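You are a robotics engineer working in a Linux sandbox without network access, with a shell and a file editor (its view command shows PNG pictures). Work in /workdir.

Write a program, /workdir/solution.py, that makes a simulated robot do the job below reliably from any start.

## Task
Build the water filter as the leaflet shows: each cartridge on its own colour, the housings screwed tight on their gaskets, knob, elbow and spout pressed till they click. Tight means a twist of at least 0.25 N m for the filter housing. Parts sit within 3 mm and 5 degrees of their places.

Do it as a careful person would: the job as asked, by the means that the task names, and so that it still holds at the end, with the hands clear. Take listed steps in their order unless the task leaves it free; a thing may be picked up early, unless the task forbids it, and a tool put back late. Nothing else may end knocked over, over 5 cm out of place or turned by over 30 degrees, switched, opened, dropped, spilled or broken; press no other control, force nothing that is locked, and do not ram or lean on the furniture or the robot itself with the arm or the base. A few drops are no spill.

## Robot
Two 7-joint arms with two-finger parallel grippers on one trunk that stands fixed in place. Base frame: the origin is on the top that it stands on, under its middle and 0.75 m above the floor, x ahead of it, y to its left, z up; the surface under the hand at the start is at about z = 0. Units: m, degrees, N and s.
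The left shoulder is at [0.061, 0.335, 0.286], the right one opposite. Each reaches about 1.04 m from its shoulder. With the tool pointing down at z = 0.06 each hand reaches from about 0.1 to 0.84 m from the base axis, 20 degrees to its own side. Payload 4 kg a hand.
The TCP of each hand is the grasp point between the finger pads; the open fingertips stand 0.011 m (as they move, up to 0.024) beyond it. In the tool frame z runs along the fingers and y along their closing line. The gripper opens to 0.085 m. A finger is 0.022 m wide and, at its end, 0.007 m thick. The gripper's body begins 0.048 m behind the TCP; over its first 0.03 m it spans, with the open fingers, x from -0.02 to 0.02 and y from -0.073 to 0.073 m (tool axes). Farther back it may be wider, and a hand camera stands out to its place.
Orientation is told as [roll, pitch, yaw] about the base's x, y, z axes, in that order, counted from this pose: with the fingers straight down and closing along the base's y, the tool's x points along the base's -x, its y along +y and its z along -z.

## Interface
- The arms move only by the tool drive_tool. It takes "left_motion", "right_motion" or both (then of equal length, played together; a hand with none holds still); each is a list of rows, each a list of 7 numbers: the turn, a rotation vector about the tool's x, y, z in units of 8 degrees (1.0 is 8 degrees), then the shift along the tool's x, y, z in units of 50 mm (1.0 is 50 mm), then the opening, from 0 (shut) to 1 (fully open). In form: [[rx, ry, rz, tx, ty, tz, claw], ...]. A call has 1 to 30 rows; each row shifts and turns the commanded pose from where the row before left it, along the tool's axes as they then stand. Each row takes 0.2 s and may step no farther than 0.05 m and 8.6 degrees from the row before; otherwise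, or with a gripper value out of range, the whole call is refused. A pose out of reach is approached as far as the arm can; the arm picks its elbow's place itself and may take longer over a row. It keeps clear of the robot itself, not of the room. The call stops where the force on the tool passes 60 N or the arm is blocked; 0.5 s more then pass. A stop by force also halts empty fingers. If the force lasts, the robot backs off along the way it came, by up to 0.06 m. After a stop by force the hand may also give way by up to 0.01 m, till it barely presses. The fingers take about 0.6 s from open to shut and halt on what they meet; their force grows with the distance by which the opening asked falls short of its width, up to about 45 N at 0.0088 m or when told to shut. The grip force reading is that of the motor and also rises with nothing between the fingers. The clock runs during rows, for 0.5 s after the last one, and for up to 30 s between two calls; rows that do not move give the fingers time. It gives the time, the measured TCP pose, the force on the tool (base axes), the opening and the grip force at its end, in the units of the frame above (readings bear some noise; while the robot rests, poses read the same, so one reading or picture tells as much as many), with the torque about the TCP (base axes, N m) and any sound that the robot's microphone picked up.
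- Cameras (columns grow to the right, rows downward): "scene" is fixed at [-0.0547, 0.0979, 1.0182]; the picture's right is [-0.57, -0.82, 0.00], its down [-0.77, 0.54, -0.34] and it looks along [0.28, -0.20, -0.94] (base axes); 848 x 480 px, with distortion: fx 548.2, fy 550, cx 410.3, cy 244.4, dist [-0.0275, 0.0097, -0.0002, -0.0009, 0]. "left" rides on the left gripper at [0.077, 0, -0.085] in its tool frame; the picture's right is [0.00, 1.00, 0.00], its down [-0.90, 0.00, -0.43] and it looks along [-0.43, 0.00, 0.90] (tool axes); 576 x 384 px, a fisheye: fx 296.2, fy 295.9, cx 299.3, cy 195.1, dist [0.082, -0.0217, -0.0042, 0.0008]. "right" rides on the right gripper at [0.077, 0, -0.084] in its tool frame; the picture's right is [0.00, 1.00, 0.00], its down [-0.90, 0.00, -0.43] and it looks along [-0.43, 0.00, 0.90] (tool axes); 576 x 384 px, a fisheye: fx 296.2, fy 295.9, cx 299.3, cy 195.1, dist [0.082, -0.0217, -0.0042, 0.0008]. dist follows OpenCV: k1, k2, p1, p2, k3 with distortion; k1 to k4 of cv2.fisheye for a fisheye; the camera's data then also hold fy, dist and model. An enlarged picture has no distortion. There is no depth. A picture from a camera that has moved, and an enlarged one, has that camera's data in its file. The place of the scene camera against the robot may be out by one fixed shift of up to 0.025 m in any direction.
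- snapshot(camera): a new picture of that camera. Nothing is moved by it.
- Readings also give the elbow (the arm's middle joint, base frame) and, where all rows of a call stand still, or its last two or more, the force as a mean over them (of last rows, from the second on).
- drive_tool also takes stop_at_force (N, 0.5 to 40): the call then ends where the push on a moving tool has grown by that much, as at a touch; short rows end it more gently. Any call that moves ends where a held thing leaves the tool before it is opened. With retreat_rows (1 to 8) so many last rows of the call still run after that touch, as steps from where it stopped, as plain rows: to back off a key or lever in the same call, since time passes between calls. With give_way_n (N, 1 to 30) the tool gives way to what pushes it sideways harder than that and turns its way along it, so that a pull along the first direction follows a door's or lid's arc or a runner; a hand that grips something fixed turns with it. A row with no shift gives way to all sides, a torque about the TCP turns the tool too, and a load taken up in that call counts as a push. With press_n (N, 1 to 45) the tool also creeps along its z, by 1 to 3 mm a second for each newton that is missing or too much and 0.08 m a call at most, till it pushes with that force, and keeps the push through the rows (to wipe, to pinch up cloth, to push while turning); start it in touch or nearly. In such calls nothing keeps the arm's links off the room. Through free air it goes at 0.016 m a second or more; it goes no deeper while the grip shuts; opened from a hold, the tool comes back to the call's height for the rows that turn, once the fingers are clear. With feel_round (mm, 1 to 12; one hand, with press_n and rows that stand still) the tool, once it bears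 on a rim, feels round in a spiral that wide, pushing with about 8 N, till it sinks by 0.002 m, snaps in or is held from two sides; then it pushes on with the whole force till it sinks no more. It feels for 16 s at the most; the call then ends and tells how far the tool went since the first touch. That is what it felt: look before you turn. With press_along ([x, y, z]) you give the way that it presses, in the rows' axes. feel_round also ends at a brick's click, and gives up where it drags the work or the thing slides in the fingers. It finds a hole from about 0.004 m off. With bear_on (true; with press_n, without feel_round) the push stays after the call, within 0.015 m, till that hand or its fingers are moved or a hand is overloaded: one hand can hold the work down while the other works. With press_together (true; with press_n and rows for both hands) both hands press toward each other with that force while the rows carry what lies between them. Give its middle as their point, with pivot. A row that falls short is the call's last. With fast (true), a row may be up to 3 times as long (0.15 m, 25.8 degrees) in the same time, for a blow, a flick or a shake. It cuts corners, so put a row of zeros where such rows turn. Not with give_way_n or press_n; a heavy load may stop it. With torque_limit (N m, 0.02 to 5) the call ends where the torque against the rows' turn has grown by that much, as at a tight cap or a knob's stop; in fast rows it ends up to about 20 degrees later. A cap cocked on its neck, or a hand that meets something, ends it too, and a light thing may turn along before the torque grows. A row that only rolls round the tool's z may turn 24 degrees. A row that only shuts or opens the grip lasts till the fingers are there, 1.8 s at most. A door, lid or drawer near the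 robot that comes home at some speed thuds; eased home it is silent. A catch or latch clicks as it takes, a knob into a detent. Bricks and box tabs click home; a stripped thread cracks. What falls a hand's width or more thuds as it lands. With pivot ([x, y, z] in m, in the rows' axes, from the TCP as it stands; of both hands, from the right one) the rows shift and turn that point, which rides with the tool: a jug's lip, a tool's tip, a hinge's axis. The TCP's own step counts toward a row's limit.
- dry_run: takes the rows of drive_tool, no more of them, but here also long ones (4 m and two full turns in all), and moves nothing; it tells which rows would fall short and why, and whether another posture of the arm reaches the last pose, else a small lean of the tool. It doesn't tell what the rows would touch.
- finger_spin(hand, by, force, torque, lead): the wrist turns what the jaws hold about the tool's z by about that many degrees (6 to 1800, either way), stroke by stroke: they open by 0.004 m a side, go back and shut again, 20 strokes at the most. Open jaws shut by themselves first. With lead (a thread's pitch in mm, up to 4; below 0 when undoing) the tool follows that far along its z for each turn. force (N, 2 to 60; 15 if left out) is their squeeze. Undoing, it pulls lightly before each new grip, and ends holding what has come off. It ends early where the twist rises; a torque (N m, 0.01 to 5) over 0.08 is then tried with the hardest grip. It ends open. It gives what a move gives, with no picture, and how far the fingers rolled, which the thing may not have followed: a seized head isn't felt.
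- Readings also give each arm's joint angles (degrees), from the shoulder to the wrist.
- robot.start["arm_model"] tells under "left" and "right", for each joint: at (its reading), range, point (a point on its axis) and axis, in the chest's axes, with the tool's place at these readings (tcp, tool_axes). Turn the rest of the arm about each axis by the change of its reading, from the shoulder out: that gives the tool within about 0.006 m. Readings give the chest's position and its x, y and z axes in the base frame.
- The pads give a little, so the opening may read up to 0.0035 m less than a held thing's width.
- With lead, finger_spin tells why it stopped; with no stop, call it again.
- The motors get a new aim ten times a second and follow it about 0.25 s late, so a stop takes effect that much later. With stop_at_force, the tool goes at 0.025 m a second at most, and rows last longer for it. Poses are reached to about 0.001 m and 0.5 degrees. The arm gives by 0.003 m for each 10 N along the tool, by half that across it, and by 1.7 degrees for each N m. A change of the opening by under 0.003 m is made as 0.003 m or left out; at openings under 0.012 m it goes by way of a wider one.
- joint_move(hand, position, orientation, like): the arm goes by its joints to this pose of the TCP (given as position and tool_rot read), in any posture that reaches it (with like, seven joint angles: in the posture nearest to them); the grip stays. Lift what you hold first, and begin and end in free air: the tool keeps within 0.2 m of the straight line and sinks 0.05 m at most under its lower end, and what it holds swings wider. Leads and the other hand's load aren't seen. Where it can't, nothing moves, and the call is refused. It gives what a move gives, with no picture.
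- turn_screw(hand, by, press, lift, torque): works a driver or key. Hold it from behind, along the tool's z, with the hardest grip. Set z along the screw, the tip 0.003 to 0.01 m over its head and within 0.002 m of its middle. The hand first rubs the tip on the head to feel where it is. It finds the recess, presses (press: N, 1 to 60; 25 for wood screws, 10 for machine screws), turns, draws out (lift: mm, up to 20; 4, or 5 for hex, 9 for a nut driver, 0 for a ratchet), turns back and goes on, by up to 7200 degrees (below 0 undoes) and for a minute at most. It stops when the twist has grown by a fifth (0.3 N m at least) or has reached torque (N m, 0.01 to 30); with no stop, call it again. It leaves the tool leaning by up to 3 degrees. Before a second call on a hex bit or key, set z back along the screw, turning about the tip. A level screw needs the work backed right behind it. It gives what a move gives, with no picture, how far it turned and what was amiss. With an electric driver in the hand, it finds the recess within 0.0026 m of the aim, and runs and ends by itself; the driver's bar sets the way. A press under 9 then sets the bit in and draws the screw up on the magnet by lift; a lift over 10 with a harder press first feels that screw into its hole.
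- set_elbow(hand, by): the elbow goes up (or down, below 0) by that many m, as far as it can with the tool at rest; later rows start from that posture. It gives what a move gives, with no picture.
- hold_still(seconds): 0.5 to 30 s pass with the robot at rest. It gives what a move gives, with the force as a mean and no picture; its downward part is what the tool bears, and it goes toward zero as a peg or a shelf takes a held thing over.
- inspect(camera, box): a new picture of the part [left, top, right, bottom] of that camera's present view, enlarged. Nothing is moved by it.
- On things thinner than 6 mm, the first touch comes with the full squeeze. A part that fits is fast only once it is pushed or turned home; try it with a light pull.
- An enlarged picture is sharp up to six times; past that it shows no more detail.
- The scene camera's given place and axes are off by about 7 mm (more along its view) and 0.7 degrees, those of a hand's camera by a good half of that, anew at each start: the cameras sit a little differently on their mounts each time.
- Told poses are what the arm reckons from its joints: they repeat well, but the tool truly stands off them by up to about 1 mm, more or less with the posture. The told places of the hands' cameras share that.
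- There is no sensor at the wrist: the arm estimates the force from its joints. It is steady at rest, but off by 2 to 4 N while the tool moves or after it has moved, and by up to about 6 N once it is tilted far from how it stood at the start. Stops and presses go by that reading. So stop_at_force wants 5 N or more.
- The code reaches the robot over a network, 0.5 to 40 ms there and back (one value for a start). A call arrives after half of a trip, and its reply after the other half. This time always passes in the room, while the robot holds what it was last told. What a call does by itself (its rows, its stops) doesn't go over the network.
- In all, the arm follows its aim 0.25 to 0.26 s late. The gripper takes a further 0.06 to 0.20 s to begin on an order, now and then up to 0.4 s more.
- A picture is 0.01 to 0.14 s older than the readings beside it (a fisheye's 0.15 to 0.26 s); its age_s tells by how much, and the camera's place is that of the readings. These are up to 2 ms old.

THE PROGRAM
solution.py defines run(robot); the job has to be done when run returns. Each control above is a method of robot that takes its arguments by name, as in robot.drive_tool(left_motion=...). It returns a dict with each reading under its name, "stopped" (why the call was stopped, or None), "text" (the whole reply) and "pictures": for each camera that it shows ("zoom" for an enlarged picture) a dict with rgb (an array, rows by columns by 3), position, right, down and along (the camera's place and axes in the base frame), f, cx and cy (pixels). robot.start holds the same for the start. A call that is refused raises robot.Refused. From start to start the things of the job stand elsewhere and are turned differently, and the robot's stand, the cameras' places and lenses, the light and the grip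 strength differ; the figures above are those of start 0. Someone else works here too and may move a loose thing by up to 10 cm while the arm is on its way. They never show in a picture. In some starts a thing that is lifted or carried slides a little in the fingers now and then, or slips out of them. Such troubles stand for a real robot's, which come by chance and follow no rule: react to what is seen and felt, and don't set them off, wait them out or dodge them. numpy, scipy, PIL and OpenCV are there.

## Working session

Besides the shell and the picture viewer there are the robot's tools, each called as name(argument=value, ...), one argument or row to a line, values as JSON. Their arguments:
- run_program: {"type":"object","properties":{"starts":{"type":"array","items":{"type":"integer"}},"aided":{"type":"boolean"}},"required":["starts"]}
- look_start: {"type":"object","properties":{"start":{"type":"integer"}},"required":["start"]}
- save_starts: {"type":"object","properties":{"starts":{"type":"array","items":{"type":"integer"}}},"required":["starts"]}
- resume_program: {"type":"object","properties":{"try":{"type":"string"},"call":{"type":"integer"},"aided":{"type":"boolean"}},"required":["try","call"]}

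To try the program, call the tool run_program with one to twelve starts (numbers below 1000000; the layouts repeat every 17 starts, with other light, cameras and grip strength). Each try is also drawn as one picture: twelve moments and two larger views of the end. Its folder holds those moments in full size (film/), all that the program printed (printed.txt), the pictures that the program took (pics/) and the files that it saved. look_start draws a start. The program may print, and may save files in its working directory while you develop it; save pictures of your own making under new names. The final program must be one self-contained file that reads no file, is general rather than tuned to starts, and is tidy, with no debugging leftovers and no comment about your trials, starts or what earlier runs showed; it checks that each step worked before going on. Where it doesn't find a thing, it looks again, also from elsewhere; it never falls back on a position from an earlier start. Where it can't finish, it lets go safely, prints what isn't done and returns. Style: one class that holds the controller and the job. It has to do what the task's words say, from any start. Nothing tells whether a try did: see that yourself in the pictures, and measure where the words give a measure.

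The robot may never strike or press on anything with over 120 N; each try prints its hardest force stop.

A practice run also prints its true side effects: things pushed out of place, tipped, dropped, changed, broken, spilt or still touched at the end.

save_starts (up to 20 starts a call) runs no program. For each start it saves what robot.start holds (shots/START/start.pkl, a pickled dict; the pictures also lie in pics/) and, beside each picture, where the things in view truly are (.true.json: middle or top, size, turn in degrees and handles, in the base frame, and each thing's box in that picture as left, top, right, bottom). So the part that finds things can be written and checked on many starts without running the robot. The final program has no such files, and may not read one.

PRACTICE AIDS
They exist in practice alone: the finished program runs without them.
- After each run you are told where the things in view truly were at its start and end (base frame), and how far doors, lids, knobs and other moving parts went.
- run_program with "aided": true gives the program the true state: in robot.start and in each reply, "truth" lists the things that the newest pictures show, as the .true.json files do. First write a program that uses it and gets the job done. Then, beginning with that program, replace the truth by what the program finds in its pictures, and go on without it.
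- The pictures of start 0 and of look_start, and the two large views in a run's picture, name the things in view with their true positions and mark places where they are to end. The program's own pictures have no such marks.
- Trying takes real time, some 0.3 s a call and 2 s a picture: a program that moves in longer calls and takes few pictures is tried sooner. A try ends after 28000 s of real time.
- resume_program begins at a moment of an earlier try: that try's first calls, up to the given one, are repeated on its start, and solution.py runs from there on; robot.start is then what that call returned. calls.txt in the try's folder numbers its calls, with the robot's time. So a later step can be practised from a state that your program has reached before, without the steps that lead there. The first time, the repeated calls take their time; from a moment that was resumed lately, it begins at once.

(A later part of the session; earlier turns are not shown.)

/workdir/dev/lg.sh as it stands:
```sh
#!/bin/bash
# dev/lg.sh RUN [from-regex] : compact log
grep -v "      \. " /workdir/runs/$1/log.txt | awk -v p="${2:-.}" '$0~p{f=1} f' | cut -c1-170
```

run_program(
  starts=[3,4,9,12],
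)

```text
start 3: the program ran to its end; ended at 873 s after 463 calls; force stops 0; side effects: wf housing1 is still touched; picture: runs/021_start3/film.png
truly, at the start (base frame, m): water filter base middle [0.369, -0.139, 0.028], turned -36.0 degrees; housing gasket middle [0.347, 0.071, 0.014], turned 0.0 degrees; sediment cartridge middle [0.247, 0.155, 0.047], turned 0.0 degrees; housing gasket middle [0.347, 0.155, 0.014], turned 0.0 degrees; carbon cartridge middle [0.247, 0.239, 0.047], turned 0.0 degrees; housing gasket middle [0.347, 0.239, 0.014], turned 0.0 degrees; mineral cartridge middle [0.247, 0.071, 0.047], turned 0.0 degrees; filter housing middle [0.253, -0.369, 0.054], turned 180.0 degrees; filter housing middle [0.161, -0.473, 0.028], turned 92.0 degrees; filter housing middle [0.253, -0.541, 0.054], turned 180.0 degrees; swivel spout middle [0.355, -0.536, 0.073], turned -180.0 degrees; inlet elbow middle [0.355, -0.439, 0.023], turned 180.0 degrees; tap knob middle [0.355, -0.365, 0.015], turned 180.0 degrees; spray bottle trigger middle [0.5, -0.798, 0.097], turned to -0.0 degrees (shut 0.0, open 20.0); filter housing tray middle [0.305, -0.455, 0.011], turned 180.0 degrees; water filter leaflet middle [0.633, -0.132, 0.133], turned -90.0 degrees
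truly, at the end (base frame, m): water filter base middle [0.368, -0.137, 0.028], turned -37.0 degrees; housing gasket middle [0.282, -0.107, 0.031], turned 8.0 degrees; sediment cartridge middle [0.281, -0.106, 0.073], turned -26.0 degrees; housing gasket middle [0.35, -0.16, 0.031], turned -30.0 degrees; carbon cartridge middle [0.352, -0.159, 0.073], turned -87.0 degrees; housing gasket middle [0.422, -0.213, 0.032], turned -159.0 degrees; mineral cartridge middle [0.421, -0.213, 0.073], turned -81.0 degrees; filter housing middle [0.281, -0.106, 0.083], turned -40.0 degrees; filter housing middle [-0.005, -0.661, 0.363], turned -163.0 degrees; filter housing middle [0.351, -0.159, 0.083], turned -156.0 degrees; swivel spout middle [0.357, -0.536, 0.073], turned 180.0 degrees; inlet elbow middle [0.31, -0.03, 0.049], turned -37.0 degrees; tap knob middle [0.428, -0.13, 0.053], turned -152.0 degrees
truly, parts that move: spray bottle trigger turns from 0 (shut) to 20 (open) degrees: -0 at the start, -0 to -0 on the way, -0 at the end
housing: the base has moved
housing: the housing can't be put there as it is held
housing: the housing can't be put there as it is held
housing: the housing can't be put there as it is held
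housing: the housing can't be put there as it is held
housing: the housing can't be put there as it is held
housing: the housing can't be put there as it is held
housing: the housing can't be put there as it is held
Stopped, as the housing couldn't be fitted. Not done: housing, spout

start 4: the program ran to its end; ended at 671 s after 395 calls; force stops 0; side effects: wf housing1 is still touched; picture: runs/021_start4/film.png
truly, at the start (base frame, m): water filter base middle [0.338, -0.2, 0.028], turned 49.0 degrees; housing gasket middle [0.347, 0.021, 0.014], turned 0.0 degrees; sediment cartridge middle [0.247, 0.105, 0.047], turned 0.0 degrees; housing gasket middle [0.347, 0.105, 0.014], turned 0.0 degrees; carbon cartridge middle [0.247, 0.189, 0.047], turned 0.0 degrees; housing gasket middle [0.347, 0.189, 0.014], turned 0.0 degrees; mineral cartridge middle [0.247, 0.021, 0.047], turned 0.0 degrees; filter housing middle [0.253, -0.419, 0.054], turned 180.0 degrees; filter housing middle [0.16, -0.517, 0.028], turned -106.0 degrees; filter housing middle [0.286, -0.6, 0.032], turned -70.0 degrees; swivel spout middle [0.355, -0.586, 0.073], turned -180.0 degrees; inlet elbow middle [0.355, -0.489, 0.023], turned 180.0 degrees; tap knob middle [0.355, -0.415, 0.015], turned 180.0 degrees; filter housing tray middle [0.305, -0.505, 0.011], turned 180.0 degrees; water filter leaflet middle [0.614, -0.178, 0.133], turned -86.0 degrees; filter cartridge tray middle [0.305, 0.105, 0.006], turned 0.0 degrees
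truly, at the end (base frame, m): water filter base middle [0.337, -0.199, 0.028], turned 50.0 degrees; housing gasket middle [0.301, -0.285, 0.032], turned -119.0 degrees; sediment cartridge middle [0.301, -0.284, 0.073], turned -66.0 degrees; housing gasket middle [0.357, -0.218, 0.031], turned -24.0 degrees; carbon cartridge middle [0.357, -0.218, 0.073], turned -61.0 degrees; housing gasket middle [0.415, -0.152, 0.032], turned -18.0 degrees; mineral cartridge middle [0.414, -0.15, 0.073], turned -29.0 degrees; filter housing middle [0.358, -0.217, 0.083], turned -130.0 degrees; filter housing middle [0.004, -0.607, 0.347], turned -166.0 degrees; filter housing middle [0.286, -0.6, 0.032], turned -98.0 degrees; swivel spout middle [0.355, -0.586, 0.073], turned -180.0 degrees; inlet elbow middle [0.227, -0.251, 0.049], turned 50.0 degrees; tap knob middle [0.333, -0.139, 0.053], turned -149.0 degrees
truly, parts that move: spray bottle trigger turns from 0 (shut) to 20 (open) degrees: -0 at the start, -0 to -0 on the way, -0 at the end
housing: the housing isn't where it was
housing: joint_move was refused: it found no way there; nothing moved
housing: joint_move was refused: it found no way there; nothing moved
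housing: joint_move was refused: it found no way there; nothing moved
housing: joint_move was refused: it found no way there; nothing moved
housing: joint_move was refused: it found no way there; nothing moved
housing: joint_move was refused: it found no way there; nothing moved
housing: joint_move was refused: it found no way there; nothing moved
Stopped, as the housing couldn't be fitted. Not done: housing, housing, spout

start 9: the program ran to its end; ended at 1303 s after 616 calls; force stops 1, the hardest at 60 N; side effects: none; picture: runs/021_start9/film.png
truly, at the start (base frame, m): water filter base middle [0.302, -0.112, 0.028], turned 148.0 degrees; housing gasket middle [0.297, 0.121, 0.014], turned 0.0 degrees; sediment cartridge middle [0.197, 0.205, 0.047], turned 0.0 degrees; housing gasket middle [0.297, 0.205, 0.014], turned 0.0 degrees; carbon cartridge middle [0.197, 0.289, 0.047], turned 0.0 degrees; housing gasket middle [0.297, 0.289, 0.014], turned 0.0 degrees; mineral cartridge middle [0.197, 0.121, 0.047], turned 0.0 degrees; filter housing middle [0.203, -0.319, 0.054], turned 180.0 degrees; filter housing middle [0.186, -0.408, 0.032], turned -97.0 degrees; filter housing middle [0.203, -0.491, 0.054], turned 180.0 degrees; swivel spout middle [0.305, -0.486, 0.073], turned -180.0 degrees; inlet elbow middle [0.305, -0.389, 0.023], turned 180.0 degrees; tap knob middle [0.305, -0.315, 0.015], turned 180.0 degrees; water filter leaflet middle [0.583, -0.084, 0.133], turned -91.0 degrees; filter housing tray middle [0.255, -0.405, 0.011], turned 180.0 degrees; spray bottle trigger middle [0.45, -0.749, 0.097], turned to -0.0 degrees (shut 0.0, open 20.0)
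truly, at the end (base frame, m): water filter base middle [0.301, -0.111, 0.028], turned 149.0 degrees; housing gasket middle [0.39, -0.133, 0.032], turned -70.0 degrees; sediment cartridge middle [0.391, -0.132, 0.073], turned -61.0 degrees; housing gasket middle [0.316, -0.088, 0.031], turned 3.0 degrees; carbon cartridge middle [0.315, -0.087, 0.073], turned -126.0 degrees; housing gasket middle [0.241, -0.042, 0.031], turned 75.0 degrees; mineral cartridge middle [0.241, -0.042, 0.073], turned 49.0 degrees; filter housing middle [0.391, -0.132, 0.083], turned 141.0 degrees; filter housing middle [0.24, -0.042, 0.083], turned 31.0 degrees; filter housing middle [0.316, -0.087, 0.083], turned -169.0 degrees; swivel spout middle [0.174, -0.11, 0.1], turned 150.0 degrees; inlet elbow middle [0.37, -0.211, 0.049], turned 149.0 degrees; tap knob middle [0.242, -0.124, 0.053], turned 141.0 degrees
truly, parts that move: spray bottle trigger turns from 0 (shut) to 20 (open) degrees: -0 at the start, -0 to -0 on the way, -0 at the end
housing: the housing isn't where it was
housing: the housing isn't where it was
housing: the housing doesn't sit right

start 12: the program ran to its end; ended at 675 s after 377 calls; force stops 0; side effects: wf housing2 is still touched; picture: runs/021_start12/film.png
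truly, at the start (base frame, m): water filter base middle [0.357, -0.203, 0.028], turned 10.0 degrees; housing gasket middle [0.34, 0.093, 0.014], turned 1.0 degrees; sediment cartridge middle [0.238, 0.174, 0.047], turned 1.0 degrees; housing gasket middle [0.338, 0.177, 0.014], turned 1.0 degrees; carbon cartridge middle [0.236, 0.258, 0.047], turned 1.0 degrees; housing gasket middle [0.336, 0.261, 0.014], turned 1.0 degrees; mineral cartridge middle [0.24, 0.091, 0.047], turned 1.0 degrees; filter housing middle [0.253, -0.369, 0.054], turned 180.0 degrees; filter housing middle [0.15, -0.476, 0.028], turned 62.0 degrees; filter housing middle [0.314, -0.502, 0.032], turned 16.0 degrees; swivel spout middle [0.355, -0.536, 0.073], turned -180.0 degrees; inlet elbow middle [0.355, -0.439, 0.023], turned 180.0 degrees; tap knob middle [0.355, -0.365, 0.015], turned 180.0 degrees; filter housing tray middle [0.305, -0.455, 0.011], turned 180.0 degrees; water filter leaflet middle [0.633, -0.178, 0.133], turned -89.0 degrees; filter cartridge tray middle [0.296, 0.176, 0.006], turned 1.0 degrees
truly, at the end (base frame, m): water filter base middle [0.357, -0.203, 0.028], turned 10.0 degrees; housing gasket middle [0.274, -0.246, 0.032], turned -92.0 degrees; sediment cartridge middle [0.275, -0.247, 0.073], turned -125.0 degrees; housing gasket middle [0.361, -0.231, 0.032], turned -7.0 degrees; carbon cartridge middle [0.362, -0.231, 0.073], turned -59.0 degrees; housing gasket middle [0.449, -0.216, 0.032], turned 36.0 degrees; mineral cartridge middle [0.448, -0.216, 0.073], turned -34.0 degrees; filter housing middle [0.362, -0.231, 0.083], turned -166.0 degrees; filter housing middle [0.15, -0.476, 0.028], turned 62.0 degrees; filter housing middle [0.489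, 0.425, 0.389], turned 164.0 degrees; swivel spout middle [0.356, -0.536, 0.073], turned -180.0 degrees; inlet elbow middle [0.239, -0.173, 0.049], turned 10.0 degrees; tap knob middle [0.393, -0.154, 0.053], turned -129.0 degrees
truly, parts that move: spray bottle trigger turns from 0 (shut) to 20 (open) degrees: -0 at the start, -0 to -0 on the way, -0 at the end
housing: there is no free way for the left hand
housing: there is no free way for the left hand
housing: there is no free way for the left hand
housing: there is no free way for the left hand
housing: there is no free way for the left hand
housing: there is no free way for the left hand
housing: there is no free way for the left hand
housing: there is no free way for the left hand
Stopped, as the housing couldn't be fitted. Not done: housing, housing, spout
```

```bash
cd /workdir && for s in 3 4 12 9; do echo "== $s"; dev/lg.sh 021_start$s "INSTALL housing" | awk '/INSTALL/{n++} n>=2' | grep -v "follow base.*True\|load #" | cut -c1-150| awk '!(/insert/ && k++>3)' | head -$([ $s = 9 ] && echo 70 || echo 24); done
```

```text
== 3
 631.9 INSTALL housing
 631.9   plan housing right cost 0.7 tilt 23 w 0.055 [ 0.2523 -0.3689  0.0532] lean 0 
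 638.8    follow housing #81 0.47 True d (-0.3 1.0 0.1|-0.0 -0.1 0.0)
 642.3    follow housing #82 0.52 True d (0.3 -0.2 0.5|0.0 -0.0 0.0)
 645.7   insert
 666.3    examine #88 0.55 (-0.1 -0.2 42.5|0.1 0.2 -0.0) lean 0.3 False
 666.3   screw
 684.8    follow housing #89 0.60 True d (-0.5 0.1 -0.6|0.2 -0.2 0.0)
 690.5    follow housing #90 0.54 True d (-0.2 0.0 0.0|0.0 0.1 0.0)
 821.8    examine #92 0.50 (-0.1 -0.1 33.1|0.2 -0.0 0.0) lean 0.2 True
 821.8 INSTALL housing
 821.8   plan housing right cost 9.9 tilt 31 w 0.055 [ 0.1616 -0.4724  0.0297] lean 90 
 835.5    follow housing #93 0.53 True d (-0.9 -0.3 -1.5|-0.1 -0.0 -0.3)
 840.7    follow housing #94 0.64 True d (1.9 -0.2 -1.0|0.2 0.0 3.2)
 846.2   insert
 854.8    follow base #96 0.00 False d (0.0 0.0 0.0|0.0 0.0 0.0)
 854.8   find_base
 861.8 !! housing: the base has moved
 861.8   insert
 861.8 !! housing: the housing can't be put there as it is held
 861.8   insert
 861.8 !! housing: the housing can't be put there as it is held
 861.8 !! housing: the housing can't be put there as it is held
 861.8 !! housing: the housing can't be put there as it is held
== 4
 630.0 INSTALL housing
 630.0   plan housing right cost 5.1 tilt 41 w 0.055 [ 0.161  -0.5174  0.0291] lean 89 
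 638.9    follow housing #77 0.00 False d (0.0 0.0 0.0|0.0 0.0 0.0)
 638.9 !! housing: the housing isn't where it was
 638.9   survey
 645.1   found housing [ 0.0951 -0.6108  0.0284] lean 90 0.54 
 645.1   plan housing right cost 4.9 tilt 42 w 0.055 [ 0.0951 -0.6108  0.0284] lean 90 
 653.7    follow housing #78 0.60 True d (1.9 0.4 -1.0|-0.0 0.2 -0.1)
 659.3    follow housing #79 0.66 True d (0.6 -0.1 0.5|-0.0 0.1 -0.3)
 664.0   insert
 666.4 !! housing: joint_move was refused: it found no way there; nothing moved
 666.4   insert
 666.4 !! housing: joint_move was refused: it found no way there; nothing moved
 666.4   insert
 666.4 !! housing: joint_move was refused: it found no way there; nothing moved
 666.4   insert
 666.4 !! housing: joint_move was refused: it found no way there; nothing moved
 666.4 !! housing: joint_move was refused: it found no way there; nothing moved
 666.4 !! housing: joint_move was refused: it found no way there; nothing moved
 666.4 !! housing: joint_move was refused: it found no way there; nothing moved
 666.4 !! Stopped, as the housing couldn't be fitted. Not done: housing, housing, spout
 671.1 END cpu 45
== 12
 637.5 INSTALL housing
 637.5   plan housing left cost 4.5 tilt 34 w 0.055 [ 0.3144 -0.5018  0.0305] lean 90 
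 655.0    follow housing #77 0.48 True d (-0.4 0.5 0.5|0.0 -0.0 -0.4)
 659.9    follow housing #78 0.59 True d (-0.2 0.1 0.4|0.3 0.1 0.3)
 664.1   insert
 664.1 !! housing: there is no free way for the left hand
 664.1   insert
 664.1 !! housing: there is no free way for the left hand
 664.1   insert
 664.1 !! housing: there is no free way for the left hand
 664.1   insert
 664.1 !! housing: there is no free way for the left hand
 664.1 !! housing: there is no free way for the left hand
 664.1 !! housing: there is no free way for the left hand
 664.1 !! housing: there is no free way for the left hand
 664.1 !! housing: there is no free way for the left hand
 664.1 !! Stopped, as the housing couldn't be fitted. Not done: housing, housing, spout
 675.4 END cpu 43
== 9
 680.7 INSTALL housing
 680.7   plan housing right cost 1.6 tilt 32 w 0.055 [ 0.2019 -0.3184  0.0526] lean 0 
 687.0    follow housing #78 0.53 True d (-0.5 -0.1 1.0|0.1 -0.1 -0.0)
 693.0    follow housing #79 0.55 True d (0.4 -0.1 0.6|-0.1 0.1 0.0)
 698.7   insert
 719.2    examine #85 0.52 (-0.0 -0.1 42.7|0.0 0.1 0.0) lean 0.1 False
 719.2   screw
 734.4    follow housing #86 0.64 True d (0.3 -0.7 -2.0|0.0 -0.1 0.0)
 738.8    follow housing #87 0.56 True d (-0.1 -0.2 0.3|-0.0 0.0 -0.0)
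 868.8    examine #89 0.59 (0.6 0.1 32.4|-0.2 0.1 0.0) lean 0.2 True
 868.8 INSTALL housing
 868.8   plan housing right cost 4.8 tilt 42 w 0.055 [ 0.186  -0.4084  0.0313] lean 90 
 878.8    follow housing #90 0.00 False d (0.0 0.0 0.0|0.0 0.0 0.0)
 878.8 !! housing: the housing isn't where it was
 878.8   survey
 886.2   found housing [ 0.2291 -0.4002  0.0313] lean 90 0.45 
 886.2   plan housing right cost 6.4 tilt 34 w 0.055 [ 0.2291 -0.4002  0.0313] lean 90 
 900.1    follow housing #91 0.43 True d (0.3 -0.4 0.8|-0.3 -0.1 -0.1)
 905.0    follow housing #92 0.50 True d (-0.2 0.3 -0.3|0.5 0.1 0.3)
 909.3   insert
 937.8    examine #98 0.55 (0.4 0.1 42.4|0.0 -0.3 0.0) lean 0.3 False
 937.8   screw
 957.5    follow housing #99 0.61 True d (-0.1 -0.2 -2.0|0.0 -0.2 -0.0)
 961.9    follow housing #100 0.58 True d (-0.2 0.0 0.3|0.0 0.0 0.0)
1092.0    examine #102 0.53 (3.8 1.3 31.6|-0.0 0.2 -0.0) lean 0.2 True
1092.0 !! housing: the housing doesn't sit right
1092.0   screw
1108.9    follow housing #103 0.56 True d (-0.9 0.7 0.2|-0.0 -0.2 -0.0)
1114.8    follow housing #104 0.57 True d (0.1 0.3 0.1|-0.0 0.0 -0.0)
1164.4    examine #106 0.57 (0.4 -0.3 35.7|-0.2 0.3 -0.0) lean 0.3 False
1164.4   screw
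1182.9    follow housing #107 0.58 True d (-0.1 -0.6 -1.0|0.2 -0.2 -0.0)
1187.3    follow housing #108 0.58 True d (0.1 -0.1 0.2|0.0 -0.0 0.0)
1232.4    examine #110 0.55 (0.5 -0.1 32.5|-0.0 0.2 -0.0) lean 0.2 True
1232.4 INSTALL spout
1232.4   plan spout right cost 1.4 tilt 0 w 0.009 [ 0.3055 -0.4874  0.0723] lean 2 
1247.7    follow spout #111 0.36 True d (-1.4 -0.5 0.2|-1.4 -0.3 -6.0)
1255.3    follow spout #112 0.48 True d (0.2 0.5 -0.8|2.0 0.3 1.1)
1259.3   insert
1286.3    press True
1290.3    examine #118 0.45 (0.2 1.0 31.3|0.5 -0.0 0.1) lean 0.5 True
1303.2 END cpu 59
```

```bash
cd /workdir && python3 - <<'E'
import cv2,numpy as np
L=[('021_start3',93),('021_start3',95),('021_start3',96),('021_start4',77),('021_start9',90),('021_start9',93),('021_start9',94),('021_start9',101),('021_start9',111),('021_start9',112),('021_start9',115),('021_start9',118)]
ims=[cv2.resize(cv2.imread(f'runs/{r}/fit{n:03d}.jpg'),(400,400),interpolation=cv2.INTER_AREA) for r,n in L]
cv2.imwrite('pics/a.png',np.vstack([np.hstack(ims[i:i+4]) for i in range(0,12,4)]))
E
sed -n '/ 664.0   insert/,/ 666.4 !!/p' runs/021_start4/log.txt | cut -c1-130;  sed -n '/ 630.0   plan/,/ 638.9 !!/p' runs/021_start4/log.txt | cut -c1-130; sed -n '/1255.3 /,$p' runs/021_start9/log.txt | grep -v settled| cut -c1-170; grep -h "60 N\|passed" runs/021_start9/log.txt | cut -c1-200
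```

```text
 664.0   insert
 666.4       . d r 8 [56.7, -615.0, 260.2] F [-5.0, -6.2, -3.3] T 0.47 w 0.0547 q [5, -35] 
 666.4 !! housing: joint_move was refused: it found no way there; nothing moved
 630.0   plan housing right cost 5.1 tilt 41 w 0.055 [ 0.161  -0.5174  0.0291] lean 89 
 632.0       . d r 2 [357.5, -218.2, 201.1] F [0.3, -0.4, -1.4] T -0.19 w 0.0691 q [-26, 58] 
 636.4       . j r 0 [149.8, -557.5, 200.0] F [-0.4, -2.5, -3.3] T 0.01 w 0.0691 q [2, -13] 
 637.9       . d r 5 [149.7, -557.2, 95.0] F [-2.6, -1.9, -1.0] T -0.04 w 0.0691 q [3, -8] 
 638.9    follow housing #77 0.00 False d (0.0 0.0 0.0|0.0 0.0 0.0)
 638.9 !! housing: the housing isn't where it was
1255.3    follow spout #112 0.48 True d (0.2 0.5 -0.8|2.0 0.3 1.1)
1256.3       . d r 1 [304.0, -469.4, 100.4] F [0.9, -0.2, 3.0] T 0.02 w 0.0229 q [0, 120] 
1257.6       . d r 3 [304.5, -469.3, 100.3] F [1.9, -0.9, 3.4] T 0.02 w 0.0087 q [-1, 120] 
1259.3       . d r 6 [304.9, -469.7, 130.5] F [1.8, 1.3, 1.6] T -0.13 w 0.0087 q [-1, 120] 20 
1259.3   insert
1261.3       . d r 6 [305.5, -469.1, 260.6] F [0.5, -0.9, 2.5] T -0.06 w 0.0087 q [-1, 120] 
1268.1       . j r 0 [184.4, -93.4, 259.7] F [2.1, -0.3, 1.9] T 0.0 w 0.0087 q [-17, -3] 
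1269.5       . d r 4 [183.8, -93.8, 177.0] F [2.6, -2.7, 3.1] T -0.12 w 0.0087 q [-18, -6] 
1270.5    load #113 0.35 d (0.2 -0.1 0.1|-0.1 0.0 -0.0)
1270.5    follow base #114 0.79 True d (-0.5 0.6 -0.0|0.0 0.0 0.2)
1272.4       . d r 5 [184.4, -93.5, 153.1] F [0.4, -1.1, 3.2] T 0.01 w 0.0087 q [-17, -8] 8 
1273.4    load #115 0.41 d (0.1 0.1 -0.1|-0.1 0.0 -0.0)
1273.4    follow base #116 0.84 True d (0.0 -0.2 -0.0|0.0 -0.0 -0.0)
1280.0       . d r 27 [183.2, -94.4, 128.1] F [-1.8, 0.3, 4.3] T 0.08 w 0.0087 q [-17, -10] 7 row 27 (right hand): touch lies on the row's line, as far along as the
1280.9       . d r 2 [183.2, -94.2, 128.0] F [-0.9, 0.4, 8.3] T 0.04 w 0.0087 q [-17, -10] 
1281.9       . d r 2 [183.4, -94.4, 127.9] F [-2.1, 0.4, 11.3] T 0.04 w 0.0087 q [-17, -10] 
1282.8       . d r 2 [183.4, -94.2, 127.8] F [-3.0, -1.6, 16.6] T 0.0 w 0.0087 q [-17, -10] 
1283.7       . d r 2 [183.4, -93.9, 127.8] F [-3.4, -2.1, 21.4] T 0.04 w 0.0087 q [-17, -10] 
1284.7       . d r 2 [183.7, -93.1, 127.6] F [-3.0, -1.9, 25.4] T 0.06 w 0.0087 q [-17, -10] 
1285.6       . d r 2 [182.8, -94.2, 125.6] F [-3.1, -4.1, 28.1] T 0.05 w 0.0087 q [-17, -10]  heard: snap
1286.3       . d r 1 [182.9, -94.2, 125.7] F [-2.2, 0.5, 6.3] T 0.04 w 0.0087 q [-17, -10] 
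1286.3    press True
1288.1       . d r 3 [183.2, -94.4, 125.6] F [2.1, -0.2, 1.8] T -0.06 w 0.0232 q [-17, -10] 
1289.2       . d r 3 [183.6, -93.9, 155.3] F [-0.4, -1.3, 1.3] T -0.05 w 0.0232 q [-18, -8] 
1290.3    follow base #117 0.82 True d (0.0 0.2 -0.0|0.0 0.0 -0.0)
1290.3    examine #118 0.45 (0.2 1.0 31.3|0.5 -0.0 0.1) lean 0.5 True
1292.1       . d r 4 [184.3, -94.1, 240.3] F [1.4, 0.3, 0.9] T -0.05 w 0.0232 q [-18, -3] 
1295.0       . j r 0 [347.4, -293.1, 284.2] F [0.9, 0.5, 2.7] T -0.08 w 0.0232 q [8, -1] 
1298.7       . j r 0 [265.4, -550.1, 331.3] F [-0.1, 3.4, 2.1] T 0.01 w 0.0232 q [34, 0] 
1303.2       . j r 0 [0.0, -629.7, 379.8] F [2.3, -1.2, 1.7] T -0.12 w 0.0232 q [8, 2] 
1303.2 END cpu 59
 250.0       . d l 2 [367.2, -137.3, 70.9] F [1.4, 0.0, 0.1] T -0.05 w 0.0059 q [-4, 28] row 2 (left hand): the force on the tool passed its limit at 60 N (the
```

View /workdir/pics/a.png

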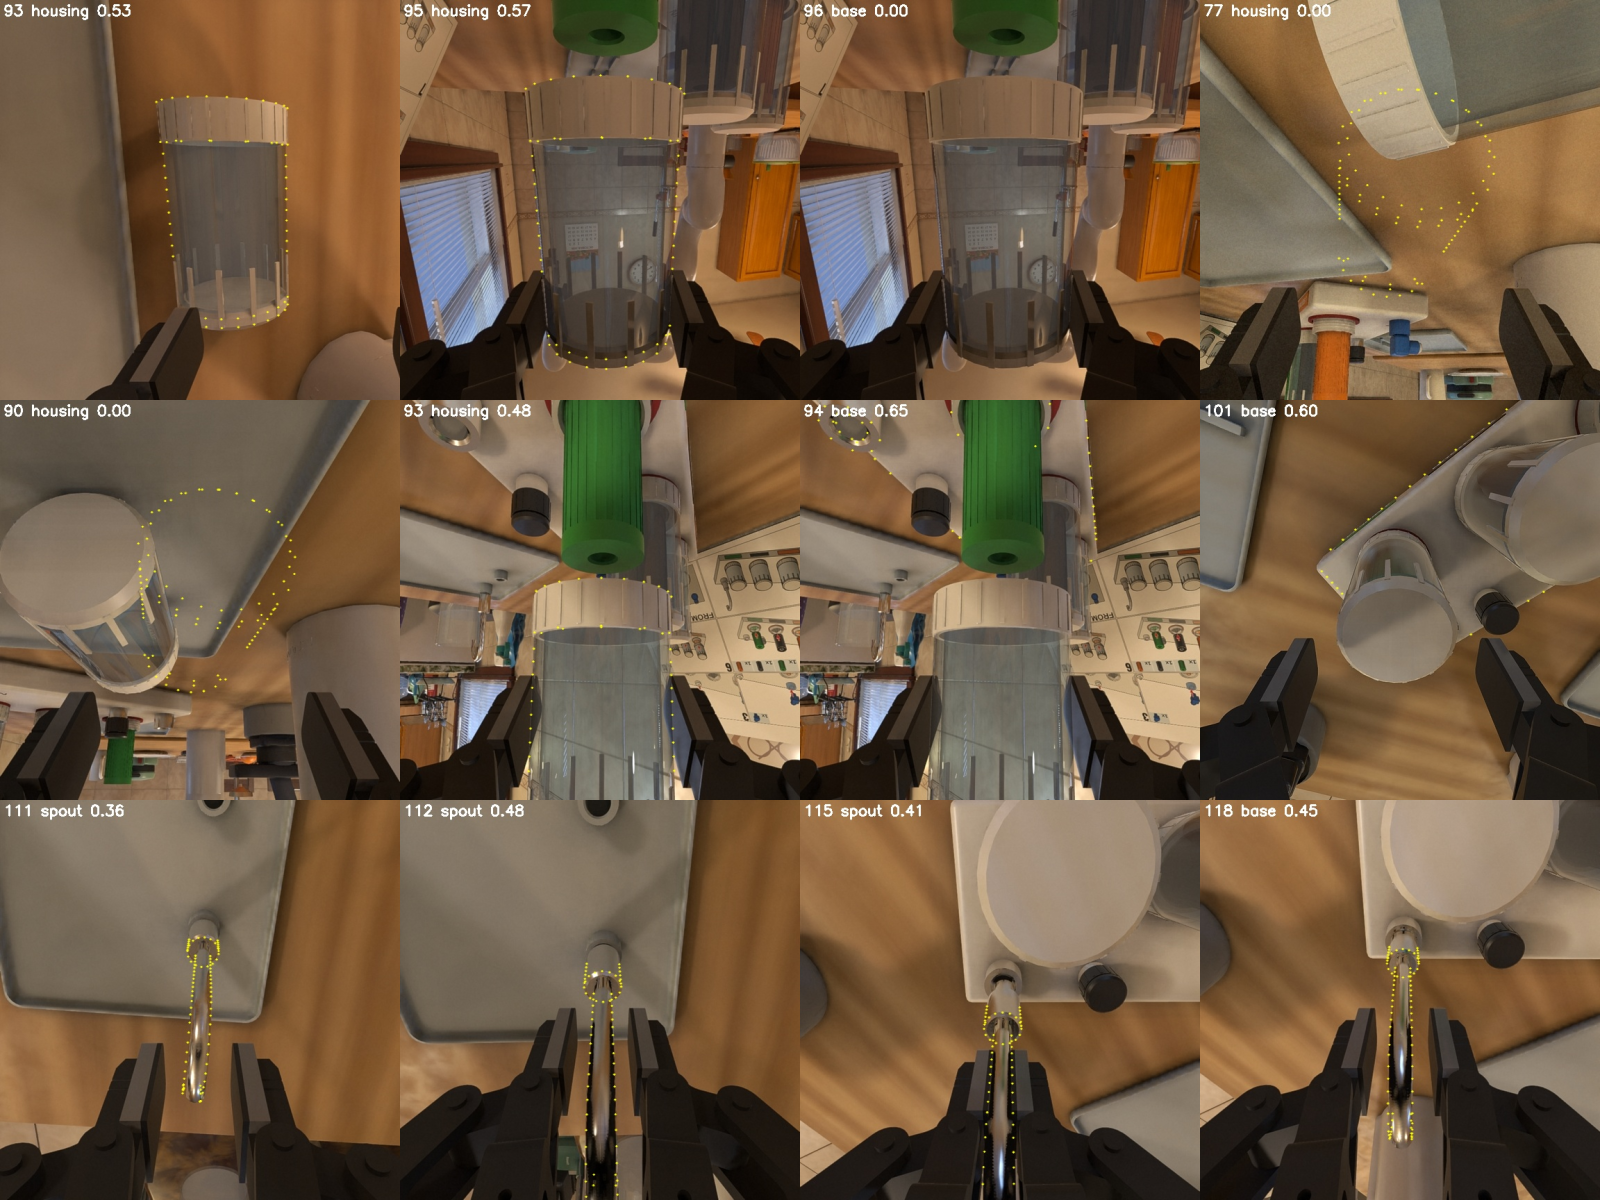

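```bash
cd /workdir; sed -n '/ 23[5-9]\.[0-9] /,/ 25[6-9]\.[0-9] /p' runs/021_start9/log.txt | grep -v settled | cut -c1-150; cat dev/plan.py dev/mock0.py; cat runs/021_start4/calls.txt | tail -18 | head -8
```

```text
 235.0       . d l 7 [291.6, 95.9, 66.4] F [0.8, -1.2, -1.0] T 0.14 w 0.0059 q [0, -35] 20 
 235.0   insert
 236.3       . d l 3 [291.4, 96.0, 120.4] F [0.4, 0.2, 0.2] T 0.05 w 0.0059 q [0, -35] 
 240.0       . j l 0 [365.8, -138.1, 119.8] F [0.8, -0.3, -0.2] T 0.01 w 0.0059 q [-2, 24] 
 240.7       . d l 1 [366.2, -136.9, 104.1] F [2.2, -0.7, 0.3] T -0.03 w 0.0059 q [-2, 24] 
 241.8    load #19 0.73 d (-0.4 0.3 -0.1|0.2 -0.5 -0.4)
 241.8    follow base #20 0.71 True d (-0.0 0.4 -0.2|0.0 0.0 -0.1)
 242.9       . d l 1 [366.6, -137.7, 103.7] F [0.2, -0.8, -0.7] T 0.1 w 0.0059 q [-3, 24] 
 244.6       . d l 6 [366.5, -136.6, 76.5] F [0.0, -0.9, -0.1] T 0.18 w 0.0059 q [-2, 25] 8 
 245.7    load #21 0.66 d (-0.0 0.0 -0.0|0.0 0.2 -0.1)
 245.7    follow base #22 0.64 True d (0.4 -0.2 -0.1|-0.0 0.0 0.0)
 246.7       . d l 1 [367.3, -137.5, 76.4] F [0.4, -1.1, -0.4] T 0.11 w 0.0059 q [-2, 25] 
 247.9       . d l 3 [369.1, -137.6, 72.9] F [0.4, -0.6, -0.7] T -0.13 w 0.0059 q [-4, 28] 
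 248.8       . d l 2 [370.4, -136.8, 71.5] F [-0.4, -0.5, -0.4] T -0.11 w 0.0059 q [-4, 29] 
 250.0       . d l 2 [367.2, -137.3, 70.9] F [1.4, 0.0, 0.1] T -0.05 w 0.0059 q [-4, 28] row 2 (left hand): the force on the tool passed its limit at 
 251.0       . d l 2 [368.0, -137.7, 70.6] F [-0.5, 0.1, 3.0] T -0.08 w 0.0059 q [-4, 28] 
 252.5       . d l 3 [368.3, -137.8, 70.5] F [-0.1, 1.0, 3.7] T -0.08 w 0.0127 q [-4, 28] 
 253.6       . d l 3 [368.3, -137.7, 98.9] F [0.7, -1.1, -1.0] T 0.0 w 0.0127 q [-4, 28] 
 254.7    follow base #23 0.72 True d (0.1 -0.0 -0.2|0.0 -0.0 0.0)
 254.7    examine #24 0.73 (0.6 0.4 29.3|-0.5 0.1 0.0) lean 0.5 False
 254.7 INSTALL gasket
 254.7   plan gasket right cost 0.6 tilt 0 w 0.006 [0.2972 0.2049 0.012 ] lean 0 
 256.5       . d l 3 [368.1, -137.5, 161.5] F [1.3, -1.0, -1.0] T -0.13 w 0.0127 q [-5, 27] 
import time
class R:
    def __init__(s,n): s.start=pickle.load(open(f'/workdir/shots/{n}/start.pkl','rb'))
KN={k.name:k for k in PARTS}
def world(s,flip=0):
    J=FilterBuilder(R(s)); T=truth(s); b=[o for o in T if o['name'].endswith('base')][0]
    J.base=new_thing(BASE,shift(*b['centre'][:2])@turn(Z,b['yaw'])); J.things.append(J.base)
    J.ground=surroundings(body(BASE,J.base.pose)[:,0].max()+.012,J.base.pose[1,3])
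    for o in sorted(T,key=lambda o:o.get('tilt',0)):
        k=KN.get(o['name'].split()[-1])
        if not k: continue
        R_=turn(Z,o['yaw'])
        P=shift(*o['centre'])@R_@shift(*-middle(k,UPRIGHT))
        if o['tilt']>45:
            tr=cKDTree(np.vstack([body(t.kind,t.pose) for t in J.things]))
            for i in range(100):
                P=shift(*o['centre'])@turn(Z,rng.uniform(0,360))@turn(Y,90)@shift(*-middle(k,UPRIGHT))
                if tr.query(body(k,P)[::5],distance_upper_bound=.02)[0].min()>.006: break
        if o['tilt']<45: P[2,3]=o['foot_top_z'][0]
        J.things.append(new_thing(k,P)); J.things[-1].colour=np.zeros(3)
    return J

rng=np.random.default_rng(int(sys.argv[1]))
for s in range(17):
    J=world(s); line=''; t0=time.time()
    for kind,seat in [(ELBOW, INLET), (KNOB, STEM), *((kind, neck) for kind in (GASKET, CARTRIDGE) for neck in NECKS), *((HOUSING, NECKS[index]) for index in (1, 0, 2)), (SPOUT, OUTLET)]:
        goal=J.base.pose@seat@shift(z=kind.mouth if kind is GASKET else kind.home)
        p=min((J.plan(t,goal) for t in J.things if t.kind is kind and t.seat is None),key=lambda p:p.cost)
        if p.cost>14: p=min((J.plan(t,goal,[np.array([.17,-.02,0]),np.array([.42,-.55,0])]) for t in J.loose(kind)),key=lambda p:p.cost)
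        t=p.thing; line+=' %s%s%s%.1f/%d%s'%(kind.name[0],'_' if lean(t.pose)>45 else 'y' if p.width==.0346 else '',p.hand[0].upper(),p.cost,180-lean(t.pose@p.grasp),'' if p.stop is None else '*')
        if lean(t.pose)<10 and t.pose[2,3]<.01:
            if kind.snaps: J.things.append(new_thing(HOLDER,t.pose))
        t.seat=seat@shift(z=kind.home); t.pose=J.base.pose@t.seat
    print(s,line,'%ds'%(time.time()-t0),flush=True)
import pickle,numpy as np,runpy,sys,os
from scipy.spatial.transform import Rotation
class R:
    def __init__(s,n): s.start=pickle.load(open(f'/workdir/shots/{n}/start.pkl','rb'))
    def __getattr__(s,k):
        return lambda **a: dict(s.start,pictures={'zoom':s.start['pictures']['left']})
os.makedirs('/tmp/m',exist_ok=True); os.chdir('/tmp/m')
runpy.run_path('/workdir/solution.py')['run'](R(0)); print(open('log.txt').read())
371 644.1 s drive_tool
372 645.1 s hold_still
373 645.1 s inspect
374 651.4 s joint_move
375 652.7 s drive_tool
376 653.7 s hold_still
377 653.7 s inspect
378 654.6 s drive_tool
```

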